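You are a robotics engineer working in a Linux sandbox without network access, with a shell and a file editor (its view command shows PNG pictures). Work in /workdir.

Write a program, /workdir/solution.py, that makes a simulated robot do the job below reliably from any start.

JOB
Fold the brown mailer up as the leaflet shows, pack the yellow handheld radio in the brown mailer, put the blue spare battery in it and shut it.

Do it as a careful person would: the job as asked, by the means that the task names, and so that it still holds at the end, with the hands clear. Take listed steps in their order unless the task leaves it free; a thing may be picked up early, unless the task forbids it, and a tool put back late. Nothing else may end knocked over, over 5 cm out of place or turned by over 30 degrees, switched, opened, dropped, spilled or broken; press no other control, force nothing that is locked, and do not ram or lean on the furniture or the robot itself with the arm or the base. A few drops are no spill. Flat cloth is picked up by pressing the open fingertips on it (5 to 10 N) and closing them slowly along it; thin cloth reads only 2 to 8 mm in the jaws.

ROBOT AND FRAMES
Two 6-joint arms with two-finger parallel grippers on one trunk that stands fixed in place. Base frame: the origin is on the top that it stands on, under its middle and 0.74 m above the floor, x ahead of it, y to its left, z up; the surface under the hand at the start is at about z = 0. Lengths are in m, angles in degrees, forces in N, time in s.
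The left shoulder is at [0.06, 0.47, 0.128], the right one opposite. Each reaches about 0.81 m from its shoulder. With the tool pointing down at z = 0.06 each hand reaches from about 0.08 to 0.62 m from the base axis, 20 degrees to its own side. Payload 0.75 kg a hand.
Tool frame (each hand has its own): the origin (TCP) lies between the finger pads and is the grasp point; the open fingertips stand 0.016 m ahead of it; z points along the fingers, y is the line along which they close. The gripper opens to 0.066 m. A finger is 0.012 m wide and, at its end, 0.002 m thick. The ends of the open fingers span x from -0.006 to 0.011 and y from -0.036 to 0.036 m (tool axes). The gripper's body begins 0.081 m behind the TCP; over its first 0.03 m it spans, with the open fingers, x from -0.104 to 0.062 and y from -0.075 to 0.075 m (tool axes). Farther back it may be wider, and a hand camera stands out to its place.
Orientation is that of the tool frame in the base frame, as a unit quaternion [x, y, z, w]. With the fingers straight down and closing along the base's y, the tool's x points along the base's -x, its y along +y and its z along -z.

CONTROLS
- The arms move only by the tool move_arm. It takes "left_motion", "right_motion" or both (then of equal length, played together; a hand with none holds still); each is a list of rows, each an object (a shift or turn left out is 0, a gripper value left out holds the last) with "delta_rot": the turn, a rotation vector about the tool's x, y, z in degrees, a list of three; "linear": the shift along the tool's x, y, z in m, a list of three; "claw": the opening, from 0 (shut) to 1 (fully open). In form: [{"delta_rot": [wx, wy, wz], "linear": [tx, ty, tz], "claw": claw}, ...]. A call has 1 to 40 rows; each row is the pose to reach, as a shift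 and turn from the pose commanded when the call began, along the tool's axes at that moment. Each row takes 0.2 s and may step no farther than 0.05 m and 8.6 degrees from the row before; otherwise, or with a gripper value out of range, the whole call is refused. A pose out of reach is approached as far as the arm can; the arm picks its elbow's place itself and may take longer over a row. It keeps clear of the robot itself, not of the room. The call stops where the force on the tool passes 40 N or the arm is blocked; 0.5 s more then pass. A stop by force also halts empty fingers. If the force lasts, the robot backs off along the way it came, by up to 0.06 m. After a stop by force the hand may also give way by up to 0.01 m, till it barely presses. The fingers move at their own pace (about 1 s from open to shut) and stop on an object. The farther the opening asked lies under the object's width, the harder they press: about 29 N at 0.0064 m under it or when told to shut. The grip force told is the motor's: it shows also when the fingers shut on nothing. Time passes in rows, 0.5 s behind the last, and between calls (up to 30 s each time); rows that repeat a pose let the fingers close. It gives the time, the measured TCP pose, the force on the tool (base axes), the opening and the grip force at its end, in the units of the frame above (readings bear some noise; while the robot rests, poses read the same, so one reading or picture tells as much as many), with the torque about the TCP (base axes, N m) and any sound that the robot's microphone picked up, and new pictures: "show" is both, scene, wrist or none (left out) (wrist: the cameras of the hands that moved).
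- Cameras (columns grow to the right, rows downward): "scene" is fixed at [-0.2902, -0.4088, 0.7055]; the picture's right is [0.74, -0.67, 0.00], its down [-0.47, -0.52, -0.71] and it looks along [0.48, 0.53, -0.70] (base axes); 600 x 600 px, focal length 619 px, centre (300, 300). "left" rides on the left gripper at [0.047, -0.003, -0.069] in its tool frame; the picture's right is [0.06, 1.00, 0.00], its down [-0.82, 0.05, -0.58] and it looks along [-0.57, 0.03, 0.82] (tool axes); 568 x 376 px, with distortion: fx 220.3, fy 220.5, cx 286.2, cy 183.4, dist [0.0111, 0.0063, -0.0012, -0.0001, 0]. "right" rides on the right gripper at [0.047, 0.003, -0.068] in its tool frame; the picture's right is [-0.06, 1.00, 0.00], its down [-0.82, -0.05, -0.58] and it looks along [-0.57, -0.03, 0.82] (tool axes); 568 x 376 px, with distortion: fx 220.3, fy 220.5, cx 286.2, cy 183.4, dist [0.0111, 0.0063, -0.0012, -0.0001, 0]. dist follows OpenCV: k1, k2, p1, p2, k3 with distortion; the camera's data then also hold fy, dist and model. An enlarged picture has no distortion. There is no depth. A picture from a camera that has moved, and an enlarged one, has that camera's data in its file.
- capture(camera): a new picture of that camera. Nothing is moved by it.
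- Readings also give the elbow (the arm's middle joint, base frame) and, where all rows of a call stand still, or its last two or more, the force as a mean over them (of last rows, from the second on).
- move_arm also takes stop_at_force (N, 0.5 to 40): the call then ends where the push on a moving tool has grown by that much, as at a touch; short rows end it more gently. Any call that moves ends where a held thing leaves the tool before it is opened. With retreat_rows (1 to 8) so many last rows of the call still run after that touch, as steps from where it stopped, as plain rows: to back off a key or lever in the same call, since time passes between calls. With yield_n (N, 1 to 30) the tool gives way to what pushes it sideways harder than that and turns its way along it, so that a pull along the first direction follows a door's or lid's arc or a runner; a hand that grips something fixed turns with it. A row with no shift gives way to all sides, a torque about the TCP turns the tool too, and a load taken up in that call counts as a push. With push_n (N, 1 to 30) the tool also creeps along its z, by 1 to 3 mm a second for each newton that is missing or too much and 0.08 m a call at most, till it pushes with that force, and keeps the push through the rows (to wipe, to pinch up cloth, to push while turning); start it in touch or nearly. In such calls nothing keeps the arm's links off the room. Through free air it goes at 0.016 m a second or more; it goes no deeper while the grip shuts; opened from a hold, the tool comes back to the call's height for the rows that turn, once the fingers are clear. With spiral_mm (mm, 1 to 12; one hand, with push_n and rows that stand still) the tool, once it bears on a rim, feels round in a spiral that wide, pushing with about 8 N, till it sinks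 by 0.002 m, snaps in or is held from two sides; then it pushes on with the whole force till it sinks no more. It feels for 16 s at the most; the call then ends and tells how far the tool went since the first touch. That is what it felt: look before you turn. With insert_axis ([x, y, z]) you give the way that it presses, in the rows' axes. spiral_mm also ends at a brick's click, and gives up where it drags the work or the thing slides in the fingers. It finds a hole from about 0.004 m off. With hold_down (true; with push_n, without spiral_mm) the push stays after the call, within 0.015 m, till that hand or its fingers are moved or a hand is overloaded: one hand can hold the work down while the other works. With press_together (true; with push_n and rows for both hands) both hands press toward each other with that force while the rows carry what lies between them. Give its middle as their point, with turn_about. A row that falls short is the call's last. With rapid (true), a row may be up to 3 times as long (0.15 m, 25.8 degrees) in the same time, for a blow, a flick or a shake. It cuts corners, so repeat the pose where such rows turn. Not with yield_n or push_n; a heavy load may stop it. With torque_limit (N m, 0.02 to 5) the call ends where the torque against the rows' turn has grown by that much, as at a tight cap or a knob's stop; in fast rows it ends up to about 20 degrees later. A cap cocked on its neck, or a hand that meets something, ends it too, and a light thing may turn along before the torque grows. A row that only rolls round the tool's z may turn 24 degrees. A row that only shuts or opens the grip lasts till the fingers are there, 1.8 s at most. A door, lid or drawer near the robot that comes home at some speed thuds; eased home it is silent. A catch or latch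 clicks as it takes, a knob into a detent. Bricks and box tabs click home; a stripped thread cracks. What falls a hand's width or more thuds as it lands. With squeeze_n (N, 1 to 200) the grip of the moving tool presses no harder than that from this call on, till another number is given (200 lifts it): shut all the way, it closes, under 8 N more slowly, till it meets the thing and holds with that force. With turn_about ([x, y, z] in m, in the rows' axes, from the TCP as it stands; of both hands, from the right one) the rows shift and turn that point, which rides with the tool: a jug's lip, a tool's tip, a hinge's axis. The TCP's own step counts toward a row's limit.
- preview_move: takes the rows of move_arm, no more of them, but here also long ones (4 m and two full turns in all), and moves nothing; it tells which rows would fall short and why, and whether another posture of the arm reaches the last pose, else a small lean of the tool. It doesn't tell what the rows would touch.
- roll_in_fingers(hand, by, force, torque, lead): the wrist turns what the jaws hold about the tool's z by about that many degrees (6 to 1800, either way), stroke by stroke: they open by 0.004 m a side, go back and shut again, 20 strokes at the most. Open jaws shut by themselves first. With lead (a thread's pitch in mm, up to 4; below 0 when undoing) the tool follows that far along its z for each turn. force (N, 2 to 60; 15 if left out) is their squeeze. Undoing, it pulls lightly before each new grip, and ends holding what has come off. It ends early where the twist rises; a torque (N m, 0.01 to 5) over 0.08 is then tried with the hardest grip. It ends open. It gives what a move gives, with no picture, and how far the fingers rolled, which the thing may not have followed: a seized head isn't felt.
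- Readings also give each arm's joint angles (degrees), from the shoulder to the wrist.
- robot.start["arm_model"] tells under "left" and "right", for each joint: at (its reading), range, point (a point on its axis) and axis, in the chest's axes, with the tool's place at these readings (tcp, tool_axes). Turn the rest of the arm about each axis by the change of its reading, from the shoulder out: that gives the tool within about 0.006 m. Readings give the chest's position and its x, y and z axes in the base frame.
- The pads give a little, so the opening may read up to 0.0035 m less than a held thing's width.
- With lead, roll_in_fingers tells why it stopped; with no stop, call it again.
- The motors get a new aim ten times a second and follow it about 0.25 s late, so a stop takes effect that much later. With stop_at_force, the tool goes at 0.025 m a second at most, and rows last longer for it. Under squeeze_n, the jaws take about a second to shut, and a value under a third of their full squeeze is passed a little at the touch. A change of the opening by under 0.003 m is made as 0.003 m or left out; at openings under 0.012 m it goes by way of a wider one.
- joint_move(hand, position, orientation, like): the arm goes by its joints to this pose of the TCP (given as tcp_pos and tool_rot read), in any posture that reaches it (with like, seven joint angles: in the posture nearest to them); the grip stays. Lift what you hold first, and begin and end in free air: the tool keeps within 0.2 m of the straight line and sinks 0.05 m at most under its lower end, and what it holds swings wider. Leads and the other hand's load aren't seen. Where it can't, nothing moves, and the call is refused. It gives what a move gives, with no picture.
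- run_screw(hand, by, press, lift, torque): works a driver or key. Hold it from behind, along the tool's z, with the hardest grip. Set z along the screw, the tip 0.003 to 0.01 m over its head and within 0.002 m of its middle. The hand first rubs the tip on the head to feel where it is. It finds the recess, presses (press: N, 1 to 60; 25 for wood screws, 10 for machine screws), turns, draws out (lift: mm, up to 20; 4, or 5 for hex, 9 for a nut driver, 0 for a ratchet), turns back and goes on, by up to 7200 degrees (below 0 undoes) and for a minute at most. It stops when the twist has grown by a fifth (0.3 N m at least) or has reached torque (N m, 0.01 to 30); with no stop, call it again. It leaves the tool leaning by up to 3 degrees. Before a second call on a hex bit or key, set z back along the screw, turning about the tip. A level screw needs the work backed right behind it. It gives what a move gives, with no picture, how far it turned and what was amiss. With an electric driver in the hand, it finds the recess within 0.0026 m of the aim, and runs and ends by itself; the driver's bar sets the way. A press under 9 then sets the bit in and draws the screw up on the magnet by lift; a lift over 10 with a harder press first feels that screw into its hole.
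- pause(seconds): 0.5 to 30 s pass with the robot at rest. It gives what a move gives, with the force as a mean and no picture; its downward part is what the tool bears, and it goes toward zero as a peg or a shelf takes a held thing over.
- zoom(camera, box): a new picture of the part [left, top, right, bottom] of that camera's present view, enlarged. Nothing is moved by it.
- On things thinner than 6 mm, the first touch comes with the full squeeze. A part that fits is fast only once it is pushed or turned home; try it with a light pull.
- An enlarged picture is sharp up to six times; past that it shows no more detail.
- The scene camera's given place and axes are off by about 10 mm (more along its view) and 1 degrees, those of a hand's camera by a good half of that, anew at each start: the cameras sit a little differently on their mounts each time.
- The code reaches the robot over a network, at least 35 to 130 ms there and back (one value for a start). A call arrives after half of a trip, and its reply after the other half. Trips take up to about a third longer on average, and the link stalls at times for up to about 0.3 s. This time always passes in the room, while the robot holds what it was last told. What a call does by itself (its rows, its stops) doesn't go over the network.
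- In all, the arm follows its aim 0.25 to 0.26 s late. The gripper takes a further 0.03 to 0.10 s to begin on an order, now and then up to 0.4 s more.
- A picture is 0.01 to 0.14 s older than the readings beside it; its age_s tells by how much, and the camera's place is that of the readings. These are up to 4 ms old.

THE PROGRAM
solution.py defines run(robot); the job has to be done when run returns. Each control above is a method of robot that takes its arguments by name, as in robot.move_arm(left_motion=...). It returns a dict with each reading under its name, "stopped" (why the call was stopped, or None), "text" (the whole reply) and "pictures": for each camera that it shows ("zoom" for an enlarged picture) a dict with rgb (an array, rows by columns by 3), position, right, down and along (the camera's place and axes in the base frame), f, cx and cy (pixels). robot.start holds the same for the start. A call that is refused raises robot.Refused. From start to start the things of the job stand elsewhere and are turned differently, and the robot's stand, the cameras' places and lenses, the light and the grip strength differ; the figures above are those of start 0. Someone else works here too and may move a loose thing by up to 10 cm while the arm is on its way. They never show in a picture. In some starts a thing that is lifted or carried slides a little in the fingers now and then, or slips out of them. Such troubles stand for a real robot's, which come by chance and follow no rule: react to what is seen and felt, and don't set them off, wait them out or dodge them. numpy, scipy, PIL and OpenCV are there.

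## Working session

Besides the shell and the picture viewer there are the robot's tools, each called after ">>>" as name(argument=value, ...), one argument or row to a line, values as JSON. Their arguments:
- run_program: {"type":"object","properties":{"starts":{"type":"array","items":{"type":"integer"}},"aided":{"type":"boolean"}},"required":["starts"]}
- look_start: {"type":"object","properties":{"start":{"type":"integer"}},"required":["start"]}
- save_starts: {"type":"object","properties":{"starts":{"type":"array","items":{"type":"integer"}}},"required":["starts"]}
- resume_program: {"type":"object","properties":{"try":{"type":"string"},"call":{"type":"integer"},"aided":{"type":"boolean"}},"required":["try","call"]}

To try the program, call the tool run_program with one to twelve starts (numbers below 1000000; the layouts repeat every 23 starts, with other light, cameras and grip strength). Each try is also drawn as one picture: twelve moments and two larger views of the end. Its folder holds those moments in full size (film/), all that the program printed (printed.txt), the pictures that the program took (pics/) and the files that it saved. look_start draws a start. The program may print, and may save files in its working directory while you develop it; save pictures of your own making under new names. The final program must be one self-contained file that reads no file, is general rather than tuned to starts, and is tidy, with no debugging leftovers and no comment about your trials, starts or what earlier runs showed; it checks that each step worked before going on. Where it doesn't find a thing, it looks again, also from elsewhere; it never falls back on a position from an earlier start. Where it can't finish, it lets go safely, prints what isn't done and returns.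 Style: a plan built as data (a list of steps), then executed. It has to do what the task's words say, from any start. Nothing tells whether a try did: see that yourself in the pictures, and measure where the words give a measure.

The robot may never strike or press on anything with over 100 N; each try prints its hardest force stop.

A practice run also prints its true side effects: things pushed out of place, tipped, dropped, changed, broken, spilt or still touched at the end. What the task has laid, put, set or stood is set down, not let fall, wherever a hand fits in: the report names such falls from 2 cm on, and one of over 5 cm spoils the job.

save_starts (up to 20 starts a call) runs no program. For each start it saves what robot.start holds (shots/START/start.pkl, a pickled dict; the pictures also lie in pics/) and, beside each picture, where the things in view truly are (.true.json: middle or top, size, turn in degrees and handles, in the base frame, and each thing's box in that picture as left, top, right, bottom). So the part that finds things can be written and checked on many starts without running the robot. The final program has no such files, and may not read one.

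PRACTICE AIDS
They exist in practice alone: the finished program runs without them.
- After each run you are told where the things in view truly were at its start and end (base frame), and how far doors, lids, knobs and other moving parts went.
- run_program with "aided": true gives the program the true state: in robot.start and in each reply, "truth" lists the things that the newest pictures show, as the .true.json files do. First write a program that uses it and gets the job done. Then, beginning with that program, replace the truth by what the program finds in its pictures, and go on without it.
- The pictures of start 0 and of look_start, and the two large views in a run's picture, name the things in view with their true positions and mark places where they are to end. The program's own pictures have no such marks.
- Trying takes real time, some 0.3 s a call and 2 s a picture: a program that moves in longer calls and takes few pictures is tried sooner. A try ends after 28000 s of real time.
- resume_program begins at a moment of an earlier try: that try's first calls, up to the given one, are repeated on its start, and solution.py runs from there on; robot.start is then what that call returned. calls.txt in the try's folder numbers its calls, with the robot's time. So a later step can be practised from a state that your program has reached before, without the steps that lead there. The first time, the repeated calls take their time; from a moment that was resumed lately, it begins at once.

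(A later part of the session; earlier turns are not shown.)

>>> run_program(
  starts=[300,301,302,303,304,305,306,307,308,309,310,311],
)

```text
start 300: the program ran to its end; ended at 663 s after 414 calls; force stops 0; side effects: none; picture: runs/090_start300/film.png
truly, at the start (base frame, m): brown mailer middle [0.117, 0.176, 0.002], turned -74.0 degrees; yellow handheld radio middle [0.237, -0.262, 0.021], turned -81.0 degrees; brown mailer inside top [0.12, 0.177, 0.003], turned -74.0 degrees; blue spare battery middle [0.136, -0.27, 0.019], turned -88.0 degrees; brown mailer tuck flap middle [0.359, 0.246, 0.002], turned to -0.0 degrees (shut 90.0, open 0.0); brown mailer right lid wing middle [0.31, 0.124, 0.002], turned to 0.0 degrees (shut 90.0, open 0.0); brown mailer lid middle [0.281, 0.224, 0.002], turned to -0.0 degrees (shut 90.0, open 0.0); mailer leaflet middle [0.549, 0.048, 0.133], turned -103.0 degrees; brown mailer right back ear middle [0.229, 0.093, 0.002], turned to 0.0 degrees (shut 90.0, open 0.0); brown mailer back wall middle [0.2, 0.2, 0.002], turned to -0.0 degrees (shut 90.0, open 0.0); brown mailer left lid wing middle [0.253, 0.323, 0.002], turned to 0.0 degrees (shut 90.0, open 0.0); brown mailer right inner wall middle [0.171, -0.011, 0.002], turned to 0.0 degrees (shut 90.0, open 0.0); black job board middle [0.181, -0.265, 0.012], turned -84.0 degrees; brown mailer right wall top middle [0.161, 0.023, 0.002], turned to 0.0 degrees (shut 90.0, open 0.0); brown mailer left back ear middle [0.167, 0.307, 0.002], turned to 0.0 degrees (shut 90.0, open 0.0); brown mailer right outer wall middle [0.151, 0.058, 0.002], turned to -0.0 degrees (shut 90.0, open 0.0)
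truly, at the end (base frame, m): brown mailer middle [0.194, -0.001, 0.002], turned -20.0 degrees; black job board middle [0.181, -0.265, 0.012], turned -84.0 degrees; brown mailer right front ear middle [0.266, -0.06, 0.033], turned to 89.5 degrees (shut 90.0, open 0.0); brown mailer right wall top middle [0.276, -0.031, 0.067], turned to 88.2 degrees (shut 90.0, open 0.0); brown mailer back wall middle [0.212, 0.049, 0.034], turned to 91.0 degrees (shut 90.0, open 0.0); brown mailer front wall middle [0.175, -0.052, 0.034], turned to 89.3 degrees (shut 90.0, open 0.0); brown mailer right outer wall middle [0.279, -0.032, 0.034], turned to 89.6 degrees (shut 90.0, open 0.0); brown mailer right inner wall middle [0.273, -0.03, 0.035], turned to 91.2 degrees (shut 90.0, open 0.0); brown mailer left wall top middle [0.111, 0.03, 0.067], turned to 88.7 degrees (shut 90.0, open 0.0); brown mailer lid middle [0.194, 0.0, 0.064], turned to 91.5 degrees (shut 90.0, open 0.0); brown mailer left lid wing middle [0.121, 0.028, 0.04], turned to 92.8 degrees (shut 90.0, open 0.0); brown mailer left outer wall middle [0.108, 0.031, 0.034], turned to 89.6 degrees (shut 90.0, open 0.0)
truly, parts that move: brown mailer tuck flap turns from 90 (shut) to 0 (open) degrees: -0 at the start, -0 to 113.7 on the way, 88.1 at the end; brown mailer right lid wing turns from 90 (shut) to 0 (open) degrees: 0 at the start, 0 to 159.9 on the way, 91.2 at the end; brown mailer lid turns from 90 (shut) to 0 (open) degrees: -0 at the start, -96.1 to 91.5 on the way, 91.5 at the end; brown mailer right back ear turns from 90 (shut) to 0 (open) degrees: 0 at the start, -6.5 to 147.3 on the way, 89.5 at the end; brown mailer back wall turns from 90 (shut) to 0 (open) degrees: -0 at the start, -0 to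 139.1 on the way, 91 at the end; brown mailer left lid wing turns from 90 (shut) to 0 (open) degrees: 0 at the start, 0 to 162.4 on the way, 92.8 at the end; brown mailer right inner wall turns from 90 (shut) to 0 (open) degrees: 0 at the start, 0 to 109.7 on the way, 91.2 at the end; brown mailer right wall top turns from 90 (shut) to 0 (open) degrees: 0 at the start, 0 to 99.8 on the way, 88.2 at the end
The mailer is folded, packed and shut.

start 301: the program ran to its end; ended at 648 s after 400 calls; force stops 0; side effects: none; picture: runs/090_start301/film.png
truly, at the start (base frame, m): brown mailer middle [0.159, 0.118, 0.002], turned -57.0 degrees; yellow handheld radio middle [0.16, -0.244, 0.021], turned -79.0 degrees; brown mailer inside top [0.162, 0.121, 0.003], turned -57.0 degrees; blue spare battery middle [0.06, -0.254, 0.019], turned -86.0 degrees; brown mailer right back ear middle [0.291, 0.071, 0.002], turned to 0.0 degrees (shut 90.0, open 0.0); brown mailer right lid wing middle [0.359, 0.125, 0.002], turned to 0.0 degrees (shut 90.0, open 0.0); brown mailer right outer wall middle [0.226, 0.015, 0.002], turned to -0.0 degrees (shut 90.0, open 0.0); brown mailer right wall top middle [0.245, -0.015, 0.002], turned to 0.0 degrees (shut 90.0, open 0.0); brown mailer right inner wall middle [0.265, -0.045, 0.002], turned to 0.0 degrees (shut 90.0, open 0.0); brown mailer back wall middle [0.232, 0.166, 0.002], turned to -0.0 degrees (shut 90.0, open 0.0); brown mailer lid middle [0.303, 0.212, 0.002], turned to -0.0 degrees (shut 90.0, open 0.0); mailer leaflet middle [0.562, 0.003, 0.133], turned -104.0 degrees; brown mailer tuck flap middle [0.371, 0.256, 0.002], turned to -0.0 degrees (shut 90.0, open 0.0); brown mailer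 right front ear middle [0.148, -0.021, 0.002], turned to -0.0 degrees (shut 90.0, open 0.0); brown mailer left lid wing middle [0.246, 0.298, 0.002], turned to 0.0 degrees (shut 90.0, open 0.0); brown mailer front wall middle [0.086, 0.072, 0.002], turned to 0.0 degrees (shut 90.0, open 0.0)
truly, at the end (base frame, m): brown mailer middle [0.19, 0.005, 0.002], turned -21.0 degrees; duster middle [0.352, 0.551, 0.018], its own corners [[0.282, 0.526, 0.001], [0.23, 0.578, 0.007], [0.5, 0.556, 0.001], [0.378, 0.436, 0.001]], 28% lying open; black job board middle [0.104, -0.248, 0.012], turned -82.0 degrees; brown mailer right wall top middle [0.272, -0.026, 0.067], turned to 88.6 degrees (shut 90.0, open 0.0); brown mailer back wall middle [0.209, 0.055, 0.034], turned to 91.0 degrees (shut 90.0, open 0.0); brown mailer front wall middle [0.171, -0.046, 0.034], turned to 89.3 degrees (shut 90.0, open 0.0); brown mailer tuck flap middle [0.172, -0.043, 0.033], turned to 88.1 degrees (shut 90.0, open 0.0); brown mailer right outer wall middle [0.275, -0.028, 0.034], turned to 89.6 degrees (shut 90.0, open 0.0); brown mailer right inner wall middle [0.269, -0.025, 0.035], turned to 90.7 degrees (shut 90.0, open 0.0); brown mailer left wall top middle [0.108, 0.036, 0.067], turned to 88.1 degrees (shut 90.0, open 0.0); brown mailer lid middle [0.19, 0.005, 0.064], turned to 91.5 degrees (shut 90.0, open 0.0); brown mailer left lid wing middle [0.117, 0.035, 0.04], turned to 91.3 degrees (shut 90.0, open 0.0); brown mailer left outer wall middle [0.105, 0.038, 0.034], turned to 89.6 degrees (shut 90.0, open 0.0)
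truly, parts that move: brown mailer right back ear turns from 90 (shut) to 0 (open) degrees: 0 at the start, -6.2 to 146.1 on the way, 89.5 at the end; brown mailer right lid wing turns from 90 (shut) to 0 (open) degrees: 0 at the start, 0 to 162.8 on the way, 93 at the end; brown mailer right outer wall turns from 90 (shut) to 0 (open) degrees: -0 at the start, -0 to 90.4 on the way, 89.6 at the end; brown mailer right wall top turns from 90 (shut) to 0 (open) degrees: 0 at the start, 0 to 100 on the way, 88.6 at the end; brown mailer right inner wall turns from 90 (shut) to 0 (open) degrees: 0 at the start, 0 to 109.3 on the way, 90.7 at the end; brown mailer back wall turns from 90 (shut) to 0 (open) degrees: -0 at the start, -0.1 to 138.9 on the way, 91 at the end; brown mailer lid turns from 90 (shut) to 0 (open) degrees: -0 at the start, -96.1 to 91.5 on the way, 91.5 at the end; brown mailer tuck flap turns from 90 (shut) to 0 (open) degrees: -0 at the start, -0 to 117.7 on the way, 88.1 at the end
The mailer is folded, packed and shut.

start 302: the program ran to its end; ended at 636 s after 403 calls; force stops 0; side effects: none; picture: runs/090_start302/film.png
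truly, at the start (base frame, m): brown mailer middle [0.157, 0.154, 0.002], turned -70.0 degrees; yellow handheld radio middle [0.177, -0.247, 0.021], turned -83.0 degrees; brown mailer inside top [0.161, 0.156, 0.003], turned -70.0 degrees; blue spare battery middle [0.076, -0.25, 0.019], turned -90.0 degrees; brown mailer right lid wing middle [0.354, 0.116, 0.002], turned to 0.0 degrees (shut 90.0, open 0.0); brown mailer right back ear middle [0.275, 0.079, 0.002], turned to 0.0 degrees (shut 90.0, open 0.0); brown mailer lid middle [0.319, 0.213, 0.002], turned to -0.0 degrees (shut 90.0, open 0.0); brown mailer back wall middle [0.239, 0.184, 0.002], turned to -0.0 degrees (shut 90.0, open 0.0); brown mailer tuck flap middle [0.395, 0.241, 0.002], turned to -0.0 degrees (shut 90.0, open 0.0); mailer leaflet middle [0.549, 0.151, 0.133], turned -81.0 degrees; brown mailer right outer wall middle [0.2, 0.038, 0.002], turned to -0.0 degrees (shut 90.0, open 0.0); brown mailer right wall top middle [0.212, 0.005, 0.002], turned to 0.0 degrees (shut 90.0, open 0.0); brown mailer right inner wall middle [0.224, -0.029, 0.002], turned to 0.0 degrees (shut 90.0, open 0.0); brown mailer left lid wing middle [0.283, 0.31, 0.002], turned to 0.0 degrees (shut 90.0, open 0.0); brown mailer left back ear middle [0.199, 0.288, 0.002], turned to 0.0 degrees (shut 90.0, open 0.0); brown mailer right front ear middle [0.115, 0.021, 0.002], turned to -0.0 degrees (shut 90.0, open 0.0)
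truly, at the end (base frame, m): brown mailer middle [0.196, 0.001, 0.002], turned -21.0 degrees; duster middle [0.352, 0.551, 0.018], its own corners [[0.282, 0.526, 0.001], [0.23, 0.578, 0.007], [0.5, 0.556, 0.001], [0.378, 0.436, 0.001]], 28% lying open; black job board middle [0.121, -0.247, 0.012], turned -86.0 degrees; mailer leaflet middle [0.549, 0.151, 0.133], turned -81.0 degrees; brown mailer right wall top middle [0.278, -0.031, 0.067], turned to 89.0 degrees (shut 90.0, open 0.0); brown mailer back wall middle [0.216, 0.051, 0.034], turned to 91.0 degrees (shut 90.0, open 0.0); brown mailer front wall middle [0.177, -0.05, 0.034], turned to 89.3 degrees (shut 90.0, open 0.0); brown mailer right outer wall middle [0.281, -0.032, 0.034], turned to 89.6 degrees (shut 90.0, open 0.0); brown mailer right inner wall middle [0.274, -0.03, 0.035], turned to 90.4 degrees (shut 90.0, open 0.0); brown mailer left wall top middle [0.114, 0.033, 0.067], turned to 89.3 degrees (shut 90.0, open 0.0); brown mailer lid middle [0.196, 0.001, 0.064], turned to 91.5 degrees (shut 90.0, open 0.0); brown mailer left lid wing middle [0.123, 0.031, 0.04], turned to 91.2 degrees (shut 90.0, open 0.0); brown mailer left inner wall middle [0.118, 0.031, 0.035], turned to 90.1 degrees (shut 90.0, open 0.0); brown mailer left outer wall middle [0.111, 0.034, 0.034], turned to 89.6 degrees (shut 90.0, open 0.0)
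truly, parts that move: brown mailer right lid wing turns from 90 (shut) to 0 (open) degrees: 0 at the start, -0.3 to 168.2 on the way, 95.5 at the end; brown mailer right back ear turns from 90 (shut) to 0 (open) degrees: 0 at the start, -6.1 to 145 on the way, 89.5 at the end; brown mailer lid turns from 90 (shut) to 0 (open) degrees: -0 at the start, -96.3 to 91.5 on the way, 91.5 at the end; brown mailer back wall turns from 90 (shut) to 0 (open) degrees: -0 at the start, -0.1 to 138.8 on the way, 91 at the end; brown mailer tuck flap turns from 90 (shut) to 0 (open) degrees: -0 at the start, -0.6 to 113.1 on the way, 88.1 at the end; brown mailer right outer wall turns from 90 (shut) to 0 (open) degrees: -0 at the start, -0 to 90.4 on the way, 89.6 at the end; brown mailer right wall top turns from 90 (shut) to 0 (open) degrees: 0 at the start, -0.1 to 98.7 on the way, 89 at the end; brown mailer right inner wall turns from 90 (shut) to 0 (open) degrees: 0 at the start, -0.1 to 107.4 on the way, 90.4 at the end
The mailer is folded, packed and shut.

start 303: the program ran to its end; ended at 659 s after 419 calls; force stops 1, the hardest at 42 N; side effects: none; picture: runs/090_start303/film.png
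truly, at the start (base frame, m): brown mailer middle [0.111, 0.15, 0.002], turned -95.0 degrees; yellow handheld radio middle [0.191, -0.265, 0.021], turned -79.0 degrees; brown mailer inside top [0.115, 0.15, 0.003], turned -95.0 degrees; blue spare battery middle [0.091, -0.275, 0.019], turned -86.0 degrees; brown mailer tuck flap middle [0.363, 0.13, 0.002], turned to -0.0 degrees (shut 90.0, open 0.0); brown mailer lid middle [0.282, 0.136, 0.002], turned to -0.0 degrees (shut 90.0, open 0.0); brown mailer right lid wing middle [0.274, 0.033, 0.002], turned to 0.0 degrees (shut 90.0, open 0.0); mailer leaflet middle [0.527, 0.134, 0.133], turned -82.0 degrees; brown mailer back wall middle [0.197, 0.143, 0.002], turned to -0.0 degrees (shut 90.0, open 0.0); brown mailer left lid wing middle [0.29, 0.239, 0.002], turned to 0.0 degrees (shut 90.0, open 0.0); brown mailer right back ear middle [0.187, 0.032, 0.002], turned to 0.0 degrees (shut 90.0, open 0.0); brown mailer left back ear middle [0.205, 0.254, 0.002], turned to 0.0 degrees (shut 90.0, open 0.0); brown mailer right outer wall middle [0.101, 0.027, 0.002], turned to -0.0 degrees (shut 90.0, open 0.0); brown mailer right wall top middle [0.098, -0.009, 0.002], turned to 0.0 degrees (shut 90.0, open 0.0); black job board middle [0.136, -0.269, 0.012], turned -82.0 degrees; brown mailer left outer wall middle [0.121, 0.273, 0.002], turned to -0.0 degrees (shut 90.0, open 0.0)
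truly, at the end (base frame, m): brown mailer middle [0.193, 0.003, 0.002], turned -20.0 degrees; duster middle [0.302, 0.551, 0.018], its own corners [[0.232, 0.526, 0.001], [0.18, 0.578, 0.007], [0.45, 0.557, 0.001], [0.328, 0.436, 0.001]], 28% lying open; black job board middle [0.136, -0.269, 0.012], turned -82.0 degrees; brown mailer back wall middle [0.211, 0.053, 0.034], turned to 91.0 degrees (shut 90.0, open 0.0); mailer leaflet middle [0.527, 0.134, 0.133], turned -82.0 degrees; brown mailer right wall top middle [0.276, -0.027, 0.067], turned to 88.7 degrees (shut 90.0, open 0.0); brown mailer front wall middle [0.175, -0.048, 0.034], turned to 89.3 degrees (shut 90.0, open 0.0); brown mailer tuck flap middle [0.176, -0.045, 0.033], turned to 88.1 degrees (shut 90.0, open 0.0); brown mailer right outer wall middle [0.279, -0.028, 0.034], turned to 89.6 degrees (shut 90.0, open 0.0); brown mailer right inner wall middle [0.272, -0.026, 0.035], turned to 90.7 degrees (shut 90.0, open 0.0); brown mailer left wall top middle [0.111, 0.033, 0.067], turned to 90.0 degrees (shut 90.0, open 0.0); brown mailer lid middle [0.193, 0.003, 0.064], turned to 91.5 degrees (shut 90.0, open 0.0); brown mailer left lid wing middle [0.12, 0.031, 0.04], turned to 93.0 degrees (shut 90.0, open 0.0); brown mailer left outer wall middle [0.108, 0.034, 0.034], turned to 89.6 degrees (shut 90.0, open 0.0)
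truly, parts that move: brown mailer tuck flap turns from 90 (shut) to 0 (open) degrees: -0 at the start, -0 to 114.5 on the way, 88.1 at the end; brown mailer lid turns from 90 (shut) to 0 (open) degrees: -0 at the start, -97.4 to 91.5 on the way, 91.5 at the end; brown mailer right lid wing turns from 90 (shut) to 0 (open) degrees: 0 at the start, 0 to 164.3 on the way, 93.7 at the end; brown mailer back wall turns from 90 (shut) to 0 (open) degrees: -0 at the start, -0.1 to 140.2 on the way, 91 at the end; brown mailer left lid wing turns from 90 (shut) to 0 (open) degrees: 0 at the start, -0.1 to 163 on the way, 93 at the end; brown mailer right back ear turns from 90 (shut) to 0 (open) degrees: 0 at the start, -8.1 to 146.3 on the way, 89.5 at the end; brown mailer left back ear turns from 90 (shut) to 0 (open) degrees: 0 at the start, -8.1 to 146 on the way, 89.5 at the end; brown mailer right outer wall turns from 90 (shut) to 0 (open) degrees: -0 at the start, -0 to 90.4 on the way, 89.6 at the end
Trouble with the step 'raise the front wall': a move was stopped: stopped in row 7 (left hand): the force on the tool passed its limit at 42 N (the readings are from after the stop); the commanded pose is now the measured one.
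The mailer is folded, packed and shut.

start 304: the program ran to its end; ended at 637 s after 397 calls; force stops 0; side effects: none; picture: runs/090_start304/film.png
truly, at the start (base frame, m): brown mailer middle [0.139, 0.123, 0.002], turned -98.0 degrees; yellow handheld radio middle [0.174, -0.246, 0.021], turned -89.0 degrees; brown mailer inside top [0.143, 0.122, 0.003], turned -98.0 degrees; blue spare battery middle [0.074, -0.238, 0.019], turned -96.0 degrees; brown mailer lid middle [0.309, 0.099, 0.002], turned to -0.0 degrees (shut 90.0, open 0.0); brown mailer tuck flap middle [0.389, 0.088, 0.002], turned to -0.0 degrees (shut 90.0, open 0.0); brown mailer left lid wing middle [0.323, 0.201, 0.002], turned to 0.0 degrees (shut 90.0, open 0.0); brown mailer right lid wing middle [0.294, -0.003, 0.002], turned to 0.0 degrees (shut 90.0, open 0.0); brown mailer back wall middle [0.225, 0.111, 0.002], turned to -0.0 degrees (shut 90.0, open 0.0); brown mailer left back ear middle [0.238, 0.221, 0.002], turned to 0.0 degrees (shut 90.0, open 0.0); brown mailer right back ear middle [0.208, 0.001, 0.002], turned to 0.0 degrees (shut 90.0, open 0.0); mailer leaflet middle [0.581, 0.078, 0.133], turned -95.0 degrees; brown mailer left outer wall middle [0.156, 0.245, 0.002], turned to -0.0 degrees (shut 90.0, open 0.0); brown mailer right outer wall middle [0.122, 0.0, 0.002], turned to -0.0 degrees (shut 90.0, open 0.0); brown mailer left wall top middle [0.161, 0.281, 0.002], turned to 0.0 degrees (shut 90.0, open 0.0); brown mailer right wall top middle [0.117, -0.035, 0.002], turned to 0.0 degrees (shut 90.0, open 0.0)
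truly, at the end (base frame, m): brown mailer middle [0.189, -0.001, 0.002], turned -21.0 degrees; duster middle [0.352, 0.551, 0.018], its own corners [[0.282, 0.526, 0.001], [0.23, 0.578, 0.007], [0.5, 0.557, 0.001], [0.378, 0.436, 0.001]], 28% lying open; black job board middle [0.119, -0.24, 0.012], turned -92.0 degrees; brown mailer right front ear middle [0.26, -0.061, 0.033], turned to 89.5 degrees (shut 90.0, open 0.0); brown mailer back wall middle [0.208, 0.049, 0.034], turned to 91.0 degrees (shut 90.0, open 0.0); brown mailer right wall top middle [0.271, -0.032, 0.067], turned to 88.3 degrees (shut 90.0, open 0.0); brown mailer front wall middle [0.17, -0.052, 0.034], turned to 89.3 degrees (shut 90.0, open 0.0); brown mailer right outer wall middle [0.274, -0.033, 0.034], turned to 89.6 degrees (shut 90.0, open 0.0); brown mailer right inner wall middle [0.267, -0.031, 0.035], turned to 91.1 degrees (shut 90.0, open 0.0); brown mailer left wall top middle [0.107, 0.03, 0.067], turned to 88.8 degrees (shut 90.0, open 0.0); brown mailer lid middle [0.189, -0.001, 0.064], turned to 91.5 degrees (shut 90.0, open 0.0); brown mailer left outer wall middle [0.104, 0.031, 0.034], turned to 89.6 degrees (shut 90.0, open 0.0); mailer leaflet middle [0.581, 0.078, 0.133], turned -95.0 degrees
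truly, parts that move: brown mailer lid turns from 90 (shut) to 0 (open) degrees: -0 at the start, -95.9 to 91.5 on the way, 91.5 at the end; brown mailer tuck flap turns from 90 (shut) to 0 (open) degrees: -0 at the start, -0 to 117.6 on the way, 88.1 at the end; brown mailer left lid wing turns from 90 (shut) to 0 (open) degrees: 0 at the start, 0 to 164 on the way, 93.7 at the end; brown mailer right lid wing turns from 90 (shut) to 0 (open) degrees: 0 at the start, 0 to 165.8 on the way, 94.6 at the end; brown mailer back wall turns from 90 (shut) to 0 (open) degrees: -0 at the start, -0.1 to 139 on the way, 91 at the end; brown mailer left back ear turns from 90 (shut) to 0 (open) degrees: 0 at the start, -6.4 to 148 on the way, 89.5 at the end; brown mailer right back ear turns from 90 (shut) to 0 (open) degrees: 0 at the start, -6.4 to 147.1 on the way, 89.5 at the end; brown mailer left outer wall turns from 90 (shut) to 0 (open) degrees: -0 at the start, -0 to 90.4 on the way, 89.6 at the end
The mailer is folded, packed and shut.

start 305: the program ran to its end; ended at 631 s after 398 calls; force stops 0; side effects: none; picture: runs/090_start305/film.png
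truly, at the start (base frame, m): brown mailer middle [0.15, 0.155, 0.002], turned -85.0 degrees; yellow handheld radio middle [0.178, -0.256, 0.021], turned -85.0 degrees; brown mailer inside top [0.154, 0.156, 0.003], turned -85.0 degrees; blue spare battery middle [0.077, -0.257, 0.019], turned -92.0 degrees; brown mailer tuck flap middle [0.402, 0.18, 0.002], turned to -0.0 degrees (shut 90.0, open 0.0); brown mailer lid middle [0.321, 0.172, 0.002], turned to -0.0 degrees (shut 90.0, open 0.0); brown mailer right lid wing middle [0.331, 0.069, 0.002], turned to 0.0 degrees (shut 90.0, open 0.0); mailer leaflet middle [0.564, 0.064, 0.133], turned -88.0 degrees; brown mailer left lid wing middle [0.311, 0.275, 0.002], turned to 0.0 degrees (shut 90.0, open 0.0); brown mailer back wall middle [0.237, 0.164, 0.002], turned to -0.0 degrees (shut 90.0, open 0.0); brown mailer right back ear middle [0.246, 0.053, 0.002], turned to 0.0 degrees (shut 90.0, open 0.0); brown mailer left back ear middle [0.224, 0.274, 0.002], turned to 0.0 degrees (shut 90.0, open 0.0); brown mailer right outer wall middle [0.162, 0.033, 0.002], turned to -0.0 degrees (shut 90.0, open 0.0); brown mailer right inner wall middle [0.169, -0.038, 0.002], turned to 0.0 degrees (shut 90.0, open 0.0); brown mailer left outer wall middle [0.138, 0.278, 0.002], turned to -0.0 degrees (shut 90.0, open 0.0); black job board middle [0.122, -0.255, 0.012], turned -88.0 degrees
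truly, at the end (base frame, m): brown mailer middle [0.196, 0.0, 0.002], turned -21.0 degrees; duster middle [0.352, 0.551, 0.018], its own corners [[0.282, 0.526, 0.001], [0.23, 0.578, 0.007], [0.5, 0.557, 0.001], [0.378, 0.436, 0.001]], 28% lying open; black job board middle [0.122, -0.255, 0.012], turned -88.0 degrees; brown mailer right wall top middle [0.278, -0.031, 0.067], turned to 89.9 degrees (shut 90.0, open 0.0); brown mailer back wall middle [0.215, 0.05, 0.034], turned to 91.0 degrees (shut 90.0, open 0.0); brown mailer front wall middle [0.177, -0.051, 0.034], turned to 89.3 degrees (shut 90.0, open 0.0); brown mailer right outer wall middle [0.282, -0.032, 0.034], turned to 89.6 degrees (shut 90.0, open 0.0); brown mailer right inner wall middle [0.275, -0.03, 0.035], turned to 89.4 degrees (shut 90.0, open 0.0); brown mailer left wall top middle [0.114, 0.031, 0.067], turned to 89.4 degrees (shut 90.0, open 0.0); brown mailer lid middle [0.197, 0.001, 0.064], turned to 91.5 degrees (shut 90.0, open 0.0); brown mailer left lid wing middle [0.124, 0.029, 0.04], turned to 92.6 degrees (shut 90.0, open 0.0); brown mailer left inner wall middle [0.118, 0.03, 0.035], turned to 90.0 degrees (shut 90.0, open 0.0); brown mailer left outer wall middle [0.111, 0.032, 0.034], turned to 89.6 degrees (shut 90.0, open 0.0); mailer leaflet middle [0.564, 0.064, 0.133], turned -88.0 degrees
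truly, parts that move: brown mailer tuck flap turns from 90 (shut) to 0 (open) degrees: -0 at the start, -0 to 115.6 on the way, 88.1 at the end; brown mailer lid turns from 90 (shut) to 0 (open) degrees: -0 at the start, -97.1 to 91.5 on the way, 91.5 at the end; brown mailer right lid wing turns from 90 (shut) to 0 (open) degrees: 0 at the start, 0 to 164.3 on the way, 93.6 at the end; brown mailer left lid wing turns from 90 (shut) to 0 (open) degrees: 0 at the start, 0 to 162.6 on the way, 92.6 at the end; brown mailer back wall turns from 90 (shut) to 0 (open) degrees: -0 at the start, -0 to 140.1 on the way, 91 at the end; brown mailer right back ear turns from 90 (shut) to 0 (open) degrees: 0 at the start, -7.9 to 145.9 on the way, 89.5 at the end; brown mailer left back ear turns from 90 (shut) to 0 (open) degrees: 0 at the start, -7.9 to 146.4 on the way, 89.5 at the end; brown mailer right outer wall turns from 90 (shut) to 0 (open) degrees: -0 at the start, -0 to 90.4 on the way, 89.6 at the end
The mailer is folded, packed and shut.

start 306: the program ran to its end; ended at 634 s after 403 calls; force stops 0; side effects: none; picture: runs/090_start306/film.png
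truly, at the start (base frame, m): brown mailer middle [0.153, 0.131, 0.002], turned -57.0 degrees; yellow handheld radio middle [0.204, -0.23, 0.021], turned -74.0 degrees; brown mailer inside top [0.156, 0.133, 0.003], turned -57.0 degrees; blue spare battery middle [0.105, -0.25, 0.019], turned -81.0 degrees; brown mailer right lid wing middle [0.353, 0.135, 0.002], turned to 0.0 degrees (shut 90.0, open 0.0); brown mailer right back ear middle [0.284, 0.082, 0.002], turned to 0.0 degrees (shut 90.0, open 0.0); mailer leaflet middle [0.558, 0.029, 0.133], turned -99.0 degrees; brown mailer lid middle [0.297, 0.223, 0.002], turned to -0.0 degrees (shut 90.0, open 0.0); brown mailer right outer wall middle [0.219, 0.026, 0.002], turned to -0.0 degrees (shut 90.0, open 0.0); brown mailer back wall middle [0.226, 0.177, 0.002], turned to -0.0 degrees (shut 90.0, open 0.0); brown mailer right wall top middle [0.239, -0.004, 0.002], turned to 0.0 degrees (shut 90.0, open 0.0); brown mailer right inner wall middle [0.257, -0.034, 0.002], turned to 0.0 degrees (shut 90.0, open 0.0); brown mailer tuck flap middle [0.366, 0.266, 0.002], turned to -0.0 degrees (shut 90.0, open 0.0); black job board middle [0.149, -0.24, 0.012], turned -77.0 degrees; brown mailer right front ear middle [0.141, -0.009, 0.002], turned to -0.0 degrees (shut 90.0, open 0.0); brown mailer left lid wing middle [0.242, 0.31, 0.002], turned to 0.0 degrees (shut 90.0, open 0.0)
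truly, at the end (base frame, m): brown mailer middle [0.203, -0.007, 0.002], turned -20.0 degrees; duster middle [0.352, 0.551, 0.018], its own corners [[0.282, 0.526, 0.001], [0.23, 0.578, 0.007], [0.5, 0.557, 0.001], [0.378, 0.436, 0.001]], 28% lying open; black job board middle [0.149, -0.24, 0.012], turned -77.0 degrees; brown mailer right wall top middle [0.286, -0.037, 0.067], turned to 89.1 degrees (shut 90.0, open 0.0); brown mailer front wall middle [0.185, -0.058, 0.034], turned to 89.3 degrees (shut 90.0, open 0.0); brown mailer back wall middle [0.221, 0.043, 0.034], turned to 91.0 degrees (shut 90.0, open 0.0); brown mailer right outer wall middle [0.289, -0.038, 0.034], turned to 89.6 degrees (shut 90.0, open 0.0); brown mailer right inner wall middle [0.282, -0.035, 0.035], turned to 90.2 degrees (shut 90.0, open 0.0); brown mailer lid middle [0.203, -0.007, 0.064], turned to 91.5 degrees (shut 90.0, open 0.0); brown mailer left wall top middle [0.121, 0.023, 0.067], turned to 88.4 degrees (shut 90.0, open 0.0); brown mailer left lid wing middle [0.129, 0.021, 0.04], turned to 90.9 degrees (shut 90.0, open 0.0); brown mailer left inner wall middle [0.124, 0.021, 0.035], turned to 91.0 degrees (shut 90.0, open 0.0); brown mailer left outer wall middle [0.117, 0.024, 0.034], turned to 89.6 degrees (shut 90.0, open 0.0)
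truly, parts that move: brown mailer right lid wing turns from 90 (shut) to 0 (open) degrees: 0 at the start, 0 to 162.9 on the way, 92.7 at the end; brown mailer right back ear turns from 90 (shut) to 0 (open) degrees: 0 at the start, -7.1 to 145.2 on the way, 89.5 at the end; brown mailer lid turns from 90 (shut) to 0 (open) degrees: -0 at the start, -97.7 to 91.5 on the way, 91.5 at the end; brown mailer right outer wall turns from 90 (shut) to 0 (open) degrees: -0 at the start, -0 to 90.4 on the way, 89.6 at the end; brown mailer back wall turns from 90 (shut) to 0 (open) degrees: -0 at the start, -0 to 139.7 on the way, 91 at the end; brown mailer right wall top turns from 90 (shut) to 0 (open) degrees: 0 at the start, -0.1 to 99.3 on the way, 89.1 at the end; brown mailer right inner wall turns from 90 (shut) to 0 (open) degrees: 0 at the start, -0.1 to 108.9 on the way, 90.2 at the end; brown mailer tuck flap turns from 90 (shut) to 0 (open) degrees: -0 at the start, -0 to 111.7 on the way, 88.1 at the end
The mailer is folded, packed and shut.

start 307: the program ran to its end; ended at 645 s after 393 calls; force stops 0; side effects: none; picture: runs/090_start307/film.png
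truly, at the start (base frame, m): brown mailer middle [0.142, 0.057, 0.002], turned -75.0 degrees; yellow handheld radio middle [0.213, -0.263, 0.021], turned -81.0 degrees; brown mailer inside top [0.146, 0.058, 0.003], turned -75.0 degrees; blue spare battery middle [0.113, -0.27, 0.019], turned -88.0 degrees; brown mailer right back ear middle [0.253, -0.028, 0.002], turned to 0.0 degrees (shut 90.0, open 0.0); brown mailer right lid wing middle [0.335, 0.002, 0.002], turned to 0.0 degrees (shut 90.0, open 0.0); brown mailer back wall middle [0.225, 0.079, 0.002], turned to -0.0 degrees (shut 90.0, open 0.0); brown mailer right outer wall middle [0.174, -0.063, 0.002], turned to -0.0 degrees (shut 90.0, open 0.0); brown mailer lid middle [0.307, 0.102, 0.002], turned to -0.0 degrees (shut 90.0, open 0.0); brown mailer right wall top middle [0.184, -0.097, 0.002], turned to 0.0 degrees (shut 90.0, open 0.0); brown mailer right inner wall middle [0.193, -0.131, 0.002], turned to 0.0 degrees (shut 90.0, open 0.0); brown mailer tuck flap middle [0.385, 0.123, 0.002], turned to -0.0 degrees (shut 90.0, open 0.0); brown mailer right front ear middle [0.089, -0.073, 0.002], turned to -0.0 degrees (shut 90.0, open 0.0); black job board middle [0.157, -0.265, 0.012], turned -84.0 degrees; brown mailer left lid wing middle [0.28, 0.202, 0.002], turned to 0.0 degrees (shut 90.0, open 0.0); brown mailer left back ear middle [0.194, 0.186, 0.002], turned to 0.0 degrees (shut 90.0, open 0.0)
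truly, at the end (base frame, m): brown mailer middle [0.191, -0.002, 0.002], turned -19.0 degrees; black job board middle [0.157, -0.265, 0.012], turned -84.0 degrees; duster middle [0.352, 0.551, 0.018], its own corners [[0.282, 0.526, 0.001], [0.23, 0.578, 0.007], [0.5, 0.557, 0.001], [0.378, 0.436, 0.001]], 28% lying open; brown mailer right front ear middle [0.265, -0.059, 0.033], turned to 89.5 degrees (shut 90.0, open 0.0); brown mailer right wall top middle [0.274, -0.03, 0.067], turned to 88.7 degrees (shut 90.0, open 0.0); brown mailer front wall middle [0.174, -0.053, 0.034], turned to 89.3 degrees (shut 90.0, open 0.0); brown mailer back wall middle [0.209, 0.049, 0.034], turned to 91.0 degrees (shut 90.0, open 0.0); brown mailer right outer wall middle [0.278, -0.031, 0.034], turned to 89.6 degrees (shut 90.0, open 0.0); brown mailer right inner wall middle [0.271, -0.029, 0.035], turned to 90.6 degrees (shut 90.0, open 0.0); brown mailer lid middle [0.192, -0.001, 0.064], turned to 91.5 degrees (shut 90.0, open 0.0); brown mailer left wall top middle [0.108, 0.026, 0.067], turned to 88.7 degrees (shut 90.0, open 0.0); brown mailer left lid wing middle [0.118, 0.025, 0.04], turned to 92.4 degrees (shut 90.0, open 0.0); brown mailer left inner wall middle [0.112, 0.025, 0.035], turned to 90.6 degrees (shut 90.0, open 0.0); brown mailer left outer wall middle [0.105, 0.027, 0.034], turned to 89.6 degrees (shut 90.0, open 0.0)
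truly, parts that move: brown mailer right back ear turns from 90 (shut) to 0 (open) degrees: 0 at the start, -6.8 to 148.9 on the way, 89.5 at the end; brown mailer right lid wing turns from 90 (shut) to 0 (open) degrees: 0 at the start, 0 to 165.2 on the way, 94.4 at the end; brown mailer back wall turns from 90 (shut) to 0 (open) degrees: -0 at the start, -0.1 to 139.5 on the way, 91 at the end; brown mailer right outer wall turns from 90 (shut) to 0 (open) degrees: -0 at the start, -0 to 90.4 on the way, 89.6 at the end; brown mailer lid turns from 90 (shut) to 0 (open) degrees: -0 at the start, -97 to 91.5 on the way, 91.5 at the end; brown mailer right wall top turns from 90 (shut) to 0 (open) degrees: 0 at the start, 0 to 99.4 on the way, 88.7 at the end; brown mailer right inner wall turns from 90 (shut) to 0 (open) degrees: 0 at the start, 0 to 107.7 on the way, 90.6 at the end; brown mailer tuck flap turns from 90 (shut) to 0 (open) degrees: -0 at the start, -0 to 115.8 on the way, 88.1 at the end
The mailer is folded, packed and shut.

start 308: the program ran to its end; ended at 668 s after 403 calls; force stops 0; side effects: none; picture: runs/090_start308/film.png
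truly, at the start (base frame, m): brown mailer middle [0.084, 0.143, 0.002], turned -90.0 degrees; yellow handheld radio middle [0.135, -0.225, 0.021], turned -89.0 degrees; brown mailer inside top [0.088, 0.143, 0.003], turned -90.0 degrees; blue spare battery middle [0.034, -0.218, 0.019], turned -96.0 degrees; brown mailer tuck flap middle [0.337, 0.141, 0.002], turned to -0.0 degrees (shut 90.0, open 0.0); brown mailer lid middle [0.256, 0.142, 0.002], turned to -0.0 degrees (shut 90.0, open 0.0); brown mailer right lid wing middle [0.255, 0.038, 0.002], turned to 0.0 degrees (shut 90.0, open 0.0); brown mailer left lid wing middle [0.256, 0.245, 0.002], turned to 0.0 degrees (shut 90.0, open 0.0); brown mailer back wall middle [0.171, 0.142, 0.002], turned to -0.0 degrees (shut 90.0, open 0.0); mailer leaflet middle [0.554, 0.054, 0.133], turned -106.0 degrees; brown mailer right back ear middle [0.169, 0.031, 0.002], turned to 0.0 degrees (shut 90.0, open 0.0); brown mailer left back ear middle [0.17, 0.253, 0.002], turned to 0.0 degrees (shut 90.0, open 0.0); brown mailer right inner wall middle [0.083, -0.052, 0.002], turned to 0.0 degrees (shut 90.0, open 0.0); brown mailer right outer wall middle [0.083, 0.019, 0.002], turned to -0.0 degrees (shut 90.0, open 0.0); black job board middle [0.079, -0.22, 0.012], turned -92.0 degrees; brown mailer right wall top middle [0.083, -0.017, 0.002], turned to 0.0 degrees (shut 90.0, open 0.0)
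truly, at the end (base frame, m): brown mailer middle [0.194, 0.0, 0.002], turned -21.0 degrees; duster middle [0.352, 0.551, 0.018], its own corners [[0.282, 0.526, 0.001], [0.23, 0.578, 0.007], [0.5, 0.556, 0.001], [0.378, 0.436, 0.001]], 28% lying open; black job board middle [0.079, -0.22, 0.012], turned -92.0 degrees; brown mailer right wall top middle [0.275, -0.031, 0.067], turned to 86.2 degrees (shut 90.0, open 0.0); brown mailer back wall middle [0.213, 0.05, 0.034], turned to 91.0 degrees (shut 90.0, open 0.0); brown mailer front wall middle [0.174, -0.05, 0.034], turned to 89.3 degrees (shut 90.0, open 0.0); brown mailer right outer wall middle [0.278, -0.032, 0.034], turned to 89.6 degrees (shut 90.0, open 0.0); brown mailer right inner wall middle [0.272, -0.03, 0.035], turned to 93.2 degrees (shut 90.0, open 0.0); brown mailer left wall top middle [0.112, 0.032, 0.067], turned to 89.5 degrees (shut 90.0, open 0.0); brown mailer lid middle [0.194, 0.001, 0.064], turned to 91.5 degrees (shut 90.0, open 0.0); brown mailer left lid wing middle [0.122, 0.03, 0.04], turned to 94.0 degrees (shut 90.0, open 0.0); brown mailer left inner wall middle [0.115, 0.031, 0.035], turned to 89.8 degrees (shut 90.0, open 0.0); brown mailer left outer wall middle [0.109, 0.033, 0.034], turned to 89.6 degrees (shut 90.0, open 0.0); mailer leaflet middle [0.554, 0.054, 0.133], turned -106.0 degrees
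truly, parts that move: brown mailer tuck flap turns from 90 (shut) to 0 (open) degrees: -0 at the start, -0 to 112.7 on the way, 88.1 at the end; brown mailer lid turns from 90 (shut) to 0 (open) degrees: -0 at the start, -96.5 to 91.5 on the way, 91.5 at the end; brown mailer right lid wing turns from 90 (shut) to 0 (open) degrees: 0 at the start, 0 to 160.4 on the way, 91.6 at the end; brown mailer left lid wing turns from 90 (shut) to 0 (open) degrees: 0 at the start, -0.1 to 164.7 on the way, 94 at the end; brown mailer back wall turns from 90 (shut) to 0 (open) degrees: -0 at the start, -0.1 to 139.4 on the way, 91 at the end; brown mailer right back ear turns from 90 (shut) to 0 (open) degrees: 0 at the start, -6.7 to 147.1 on the way, 89.5 at the end; brown mailer left back ear turns from 90 (shut) to 0 (open) degrees: 0 at the start, -6.7 to 146.1 on the way, 89.5 at the end; brown mailer right inner wall turns from 90 (shut) to 0 (open) degrees: 0 at the start, -0.1 to 110.6 on the way, 93.2 at the end
The mailer is folded, packed and shut.

start 309: the program ran to its end; ended at 635 s after 405 calls; force stops 0; side effects: none; picture: runs/090_start309/film.png
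truly, at the start (base frame, m): brown mailer middle [0.162, 0.124, 0.002], turned -78.0 degrees; yellow handheld radio middle [0.207, -0.222, 0.021], turned -86.0 degrees; brown mailer inside top [0.166, 0.124, 0.003], turned -78.0 degrees; blue spare battery middle [0.106, -0.221, 0.019], turned -93.0 degrees; brown mailer tuck flap middle [0.41, 0.175, 0.002], turned to -0.0 degrees (shut 90.0, open 0.0); brown mailer lid middle [0.33, 0.158, 0.002], turned to -0.0 degrees (shut 90.0, open 0.0); brown mailer left lid wing middle [0.309, 0.26, 0.002], turned to 0.0 degrees (shut 90.0, open 0.0); brown mailer right lid wing middle [0.351, 0.057, 0.002], turned to 0.0 degrees (shut 90.0, open 0.0); brown mailer back wall middle [0.247, 0.141, 0.002], turned to -0.0 degrees (shut 90.0, open 0.0); mailer leaflet middle [0.548, 0.004, 0.133], turned -93.0 degrees; brown mailer left back ear middle [0.223, 0.25, 0.002], turned to 0.0 degrees (shut 90.0, open 0.0); brown mailer right back ear middle [0.268, 0.032, 0.002], turned to 0.0 degrees (shut 90.0, open 0.0); brown mailer right inner wall middle [0.202, -0.067, 0.002], turned to 0.0 degrees (shut 90.0, open 0.0); black job board middle [0.151, -0.22, 0.012], turned -89.0 degrees; brown mailer left outer wall middle [0.137, 0.244, 0.002], turned to -0.0 degrees (shut 90.0, open 0.0); brown mailer right outer wall middle [0.187, 0.003, 0.002], turned to -0.0 degrees (shut 90.0, open 0.0)
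truly, at the end (base frame, m): brown mailer middle [0.19, -0.003, 0.002], turned -21.0 degrees; duster middle [0.352, 0.551, 0.018], its own corners [[0.282, 0.526, 0.001], [0.23, 0.578, 0.007], [0.5, 0.556, 0.001], [0.378, 0.436, 0.001]], 28% lying open; black job board middle [0.151, -0.22, 0.012], turned -89.0 degrees; brown mailer right wall top middle [0.272, -0.035, 0.067], turned to 88.3 degrees (shut 90.0, open 0.0); brown mailer back wall middle [0.209, 0.047, 0.034], turned to 91.0 degrees (shut 90.0, open 0.0); brown mailer front wall middle [0.171, -0.054, 0.034], turned to 89.3 degrees (shut 90.0, open 0.0); brown mailer tuck flap middle [0.172, -0.051, 0.033], turned to 88.1 degrees (shut 90.0, open 0.0); brown mailer right outer wall middle [0.276, -0.036, 0.034], turned to 89.6 degrees (shut 90.0, open 0.0); brown mailer right inner wall middle [0.269, -0.033, 0.035], turned to 91.1 degrees (shut 90.0, open 0.0); brown mailer left wall top middle [0.108, 0.028, 0.067], turned to 88.4 degrees (shut 90.0, open 0.0); brown mailer lid middle [0.191, -0.003, 0.064], turned to 91.5 degrees (shut 90.0, open 0.0); brown mailer left lid wing middle [0.118, 0.026, 0.04], turned to 93.8 degrees (shut 90.0, open 0.0); brown mailer left inner wall middle [0.112, 0.026, 0.035], turned to 91.0 degrees (shut 90.0, open 0.0); brown mailer left outer wall middle [0.105, 0.029, 0.034], turned to 89.6 degrees (shut 90.0, open 0.0)
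truly, parts that move: brown mailer tuck flap turns from 90 (shut) to 0 (open) degrees: -0 at the start, -0 to 114.7 on the way, 88.1 at the end; brown mailer lid turns from 90 (shut) to 0 (open) degrees: -0 at the start, -95.6 to 91.5 on the way, 91.5 at the end; brown mailer left lid wing turns from 90 (shut) to 0 (open) degrees: 0 at the start, 0 to 164.7 on the way, 93.8 at the end; brown mailer right lid wing turns from 90 (shut) to 0 (open) degrees: 0 at the start, 0 to 164.9 on the way, 94.1 at the end; brown mailer back wall turns from 90 (shut) to 0 (open) degrees: -0 at the start, -0 to 138 on the way, 91 at the end; brown mailer left back ear turns from 90 (shut) to 0 (open) degrees: 0 at the start, -4.8 to 148.6 on the way, 89.5 at the end; brown mailer right back ear turns from 90 (shut) to 0 (open) degrees: 0 at the start, -4.8 to 146.1 on the way, 89.5 at the end; brown mailer right inner wall turns from 90 (shut) to 0 (open) degrees: 0 at the start, 0 to 109.7 on the way, 91.1 at the end
The mailer is folded, packed and shut.

start 310: the program ran to its end; ended at 615 s after 388 calls; force stops 0; side effects: none; picture: runs/090_start310/film.png
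truly, at the start (base frame, m): brown mailer middle [0.159, 0.108, 0.002], turned -122.0 degrees; yellow handheld radio middle [0.197, -0.249, 0.021], turned -85.0 degrees; brown mailer inside top [0.162, 0.106, 0.003], turned -122.0 degrees; blue spare battery middle [0.096, -0.249, 0.019], turned -92.0 degrees; brown mailer lid middle [0.304, 0.018, 0.002], turned to -0.0 degrees (shut 90.0, open 0.0); brown mailer left lid wing middle [0.359, 0.106, 0.002], turned to 0.0 degrees (shut 90.0, open 0.0); brown mailer tuck flap middle [0.373, -0.025, 0.002], turned to -0.0 degrees (shut 90.0, open 0.0); brown mailer back wall middle [0.232, 0.062, 0.002], turned to -0.0 degrees (shut 90.0, open 0.0); brown mailer left back ear middle [0.29, 0.158, 0.002], turned to 0.0 degrees (shut 90.0, open 0.0); brown mailer right lid wing middle [0.25, -0.07, 0.002], turned to 0.0 degrees (shut 90.0, open 0.0); mailer leaflet middle [0.578, 0.13, 0.133], turned -89.0 degrees; brown mailer right back ear middle [0.172, -0.031, 0.002], turned to 0.0 degrees (shut 90.0, open 0.0); black job board middle [0.141, -0.248, 0.012], turned -88.0 degrees; brown mailer left outer wall middle [0.224, 0.213, 0.002], turned to -0.0 degrees (shut 90.0, open 0.0); brown mailer left wall top middle [0.243, 0.244, 0.002], turned to 0.0 degrees (shut 90.0, open 0.0); brown mailer left inner wall middle [0.261, 0.273, 0.002], turned to 0.0 degrees (shut 90.0, open 0.0)
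truly, at the end (base frame, m): brown mailer middle [0.195, 0.002, 0.002], turned -21.0 degrees; duster middle [0.352, 0.551, 0.018], its own corners [[0.282, 0.526, 0.001], [0.23, 0.578, 0.007], [0.5, 0.557, 0.001], [0.378, 0.436, 0.001]], 28% lying open; black job board middle [0.141, -0.248, 0.012], turned -88.0 degrees; brown mailer right wall top middle [0.277, -0.029, 0.067], turned to 88.4 degrees (shut 90.0, open 0.0); brown mailer back wall middle [0.214, 0.052, 0.034], turned to 91.0 degrees (shut 90.0, open 0.0); brown mailer front wall middle [0.176, -0.049, 0.034], turned to 89.3 degrees (shut 90.0, open 0.0); brown mailer tuck flap middle [0.177, -0.046, 0.033], turned to 88.1 degrees (shut 90.0, open 0.0); brown mailer right outer wall middle [0.28, -0.03, 0.034], turned to 89.6 degrees (shut 90.0, open 0.0); brown mailer right inner wall middle [0.274, -0.028, 0.035], turned to 91.0 degrees (shut 90.0, open 0.0); brown mailer left wall top middle [0.113, 0.033, 0.067], turned to 88.5 degrees (shut 90.0, open 0.0); brown mailer lid middle [0.195, 0.002, 0.064], turned to 91.5 degrees (shut 90.0, open 0.0); mailer leaflet middle [0.578, 0.13, 0.133], turned -89.0 degrees; brown mailer left lid wing middle [0.122, 0.031, 0.04], turned to 91.5 degrees (shut 90.0, open 0.0); brown mailer left inner wall middle [0.117, 0.032, 0.035], turned to 90.8 degrees (shut 90.0, open 0.0); brown mailer left outer wall middle [0.11, 0.034, 0.034], turned to 89.6 degrees (shut 90.0, open 0.0)
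truly, parts that move: brown mailer lid turns from 90 (shut) to 0 (open) degrees: -0 at the start, -96.1 to 91.5 on the way, 91.5 at the end; brown mailer left lid wing turns from 90 (shut) to 0 (open) degrees: 0 at the start, 0 to 160.4 on the way, 91.5 at the end; brown mailer tuck flap turns from 90 (shut) to 0 (open) degrees: -0 at the start, -0 to 112.8 on the way, 88.1 at the end; brown mailer back wall turns from 90 (shut) to 0 (open) degrees: -0 at the start, -0 to 139.3 on the way, 91 at the end; brown mailer left back ear turns from 90 (shut) to 0 (open) degrees: 0 at the start, -6.7 to 148.8 on the way, 89.5 at the end; brown mailer right lid wing turns from 90 (shut) to 0 (open) degrees: 0 at the start, 0 to 163.2 on the way, 93.1 at the end; brown mailer right back ear turns from 90 (shut) to 0 (open) degrees: 0 at the start, -6.7 to 145.9 on the way, 89.5 at the end; brown mailer left outer wall turns from 90 (shut) to 0 (open) degrees: -0 at the start, -0 to 90.4 on the way, 89.6 at the end
The mailer is folded, packed and shut.

start 311: the program ran to its end; ended at 653 s after 399 calls; force stops 0; side effects: none; picture: runs/090_start311/film.png
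truly, at the start (base frame, m): brown mailer middle [0.141, 0.109, 0.002], turned -93.0 degrees; yellow handheld radio middle [0.17, -0.261, 0.021], turned -79.0 degrees; brown mailer inside top [0.145, 0.109, 0.003], turned -93.0 degrees; blue spare battery middle [0.07, -0.271, 0.019], turned -86.0 degrees; brown mailer lid middle [0.313, 0.1, 0.002], turned to -0.0 degrees (shut 90.0, open 0.0); brown mailer tuck flap middle [0.394, 0.096, 0.002], turned to -0.0 degrees (shut 90.0, open 0.0); brown mailer right lid wing middle [0.307, -0.003, 0.002], turned to 0.0 degrees (shut 90.0, open 0.0); brown mailer back wall middle [0.228, 0.104, 0.002], turned to -0.0 degrees (shut 90.0, open 0.0); brown mailer left lid wing middle [0.318, 0.203, 0.002], turned to 0.0 degrees (shut 90.0, open 0.0); brown mailer right back ear middle [0.221, -0.007, 0.002], turned to 0.0 degrees (shut 90.0, open 0.0); mailer leaflet middle [0.545, 0.18, 0.133], turned -89.0 degrees; brown mailer left back ear middle [0.232, 0.216, 0.002], turned to 0.0 degrees (shut 90.0, open 0.0); brown mailer right outer wall middle [0.135, -0.015, 0.002], turned to -0.0 degrees (shut 90.0, open 0.0); brown mailer right wall top middle [0.133, -0.05, 0.002], turned to 0.0 degrees (shut 90.0, open 0.0); brown mailer left outer wall middle [0.148, 0.232, 0.002], turned to -0.0 degrees (shut 90.0, open 0.0); brown mailer right inner wall middle [0.132, -0.086, 0.002], turned to 0.0 degrees (shut 90.0, open 0.0)
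truly, at the end (base frame, m): brown mailer middle [0.194, -0.001, 0.002], turned -21.0 degrees; duster middle [0.352, 0.551, 0.018], its own corners [[0.282, 0.526, 0.001], [0.23, 0.578, 0.007], [0.5, 0.556, 0.001], [0.378, 0.436, 0.001]], 28% lying open; black job board middle [0.114, -0.265, 0.012], turned -82.0 degrees; mailer leaflet middle [0.545, 0.18, 0.133], turned -89.0 degrees; brown mailer right wall top middle [0.276, -0.033, 0.067], turned to 88.5 degrees (shut 90.0, open 0.0); brown mailer back wall middle [0.213, 0.048, 0.034], turned to 91.0 degrees (shut 90.0, open 0.0); brown mailer front wall middle [0.174, -0.052, 0.034], turned to 89.3 degrees (shut 90.0, open 0.0); brown mailer right outer wall middle [0.279, -0.034, 0.034], turned to 89.6 degrees (shut 90.0, open 0.0); brown mailer right inner wall middle [0.272, -0.032, 0.035], turned to 90.8 degrees (shut 90.0, open 0.0); brown mailer left wall top middle [0.112, 0.03, 0.067], turned to 89.8 degrees (shut 90.0, open 0.0); brown mailer lid middle [0.194, -0.001, 0.064], turned to 91.5 degrees (shut 90.0, open 0.0); brown mailer left lid wing middle [0.121, 0.029, 0.04], turned to 91.3 degrees (shut 90.0, open 0.0); brown mailer left outer wall middle [0.109, 0.031, 0.034], turned to 89.6 degrees (shut 90.0, open 0.0)
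truly, parts that move: brown mailer lid turns from 90 (shut) to 0 (open) degrees: -0 at the start, -97.8 to 91.5 on the way, 91.5 at the end; brown mailer tuck flap turns from 90 (shut) to 0 (open) degrees: -0 at the start, -0 to 112 on the way, 88.1 at the end; brown mailer right lid wing turns from 90 (shut) to 0 (open) degrees: 0 at the start, 0 to 165.8 on the way, 94.9 at the end; brown mailer back wall turns from 90 (shut) to 0 (open) degrees: -0 at the start, -0.1 to 139.9 on the way, 91 at the end; brown mailer left lid wing turns from 90 (shut) to 0 (open) degrees: 0 at the start, -0.1 to 160 on the way, 91.3 at the end; brown mailer right back ear turns from 90 (shut) to 0 (open) degrees: 0 at the start, -7.6 to 145.8 on the way, 89.5 at the end; brown mailer left back ear turns from 90 (shut) to 0 (open) degrees: 0 at the start, -7.6 to 146.9 on the way, 89.5 at the end; brown mailer right outer wall turns from 90 (shut) to 0 (open) degrees: -0 at the start, -0 to 90.4 on the way, 89.6 at the end
The mailer is folded, packed and shut.
```

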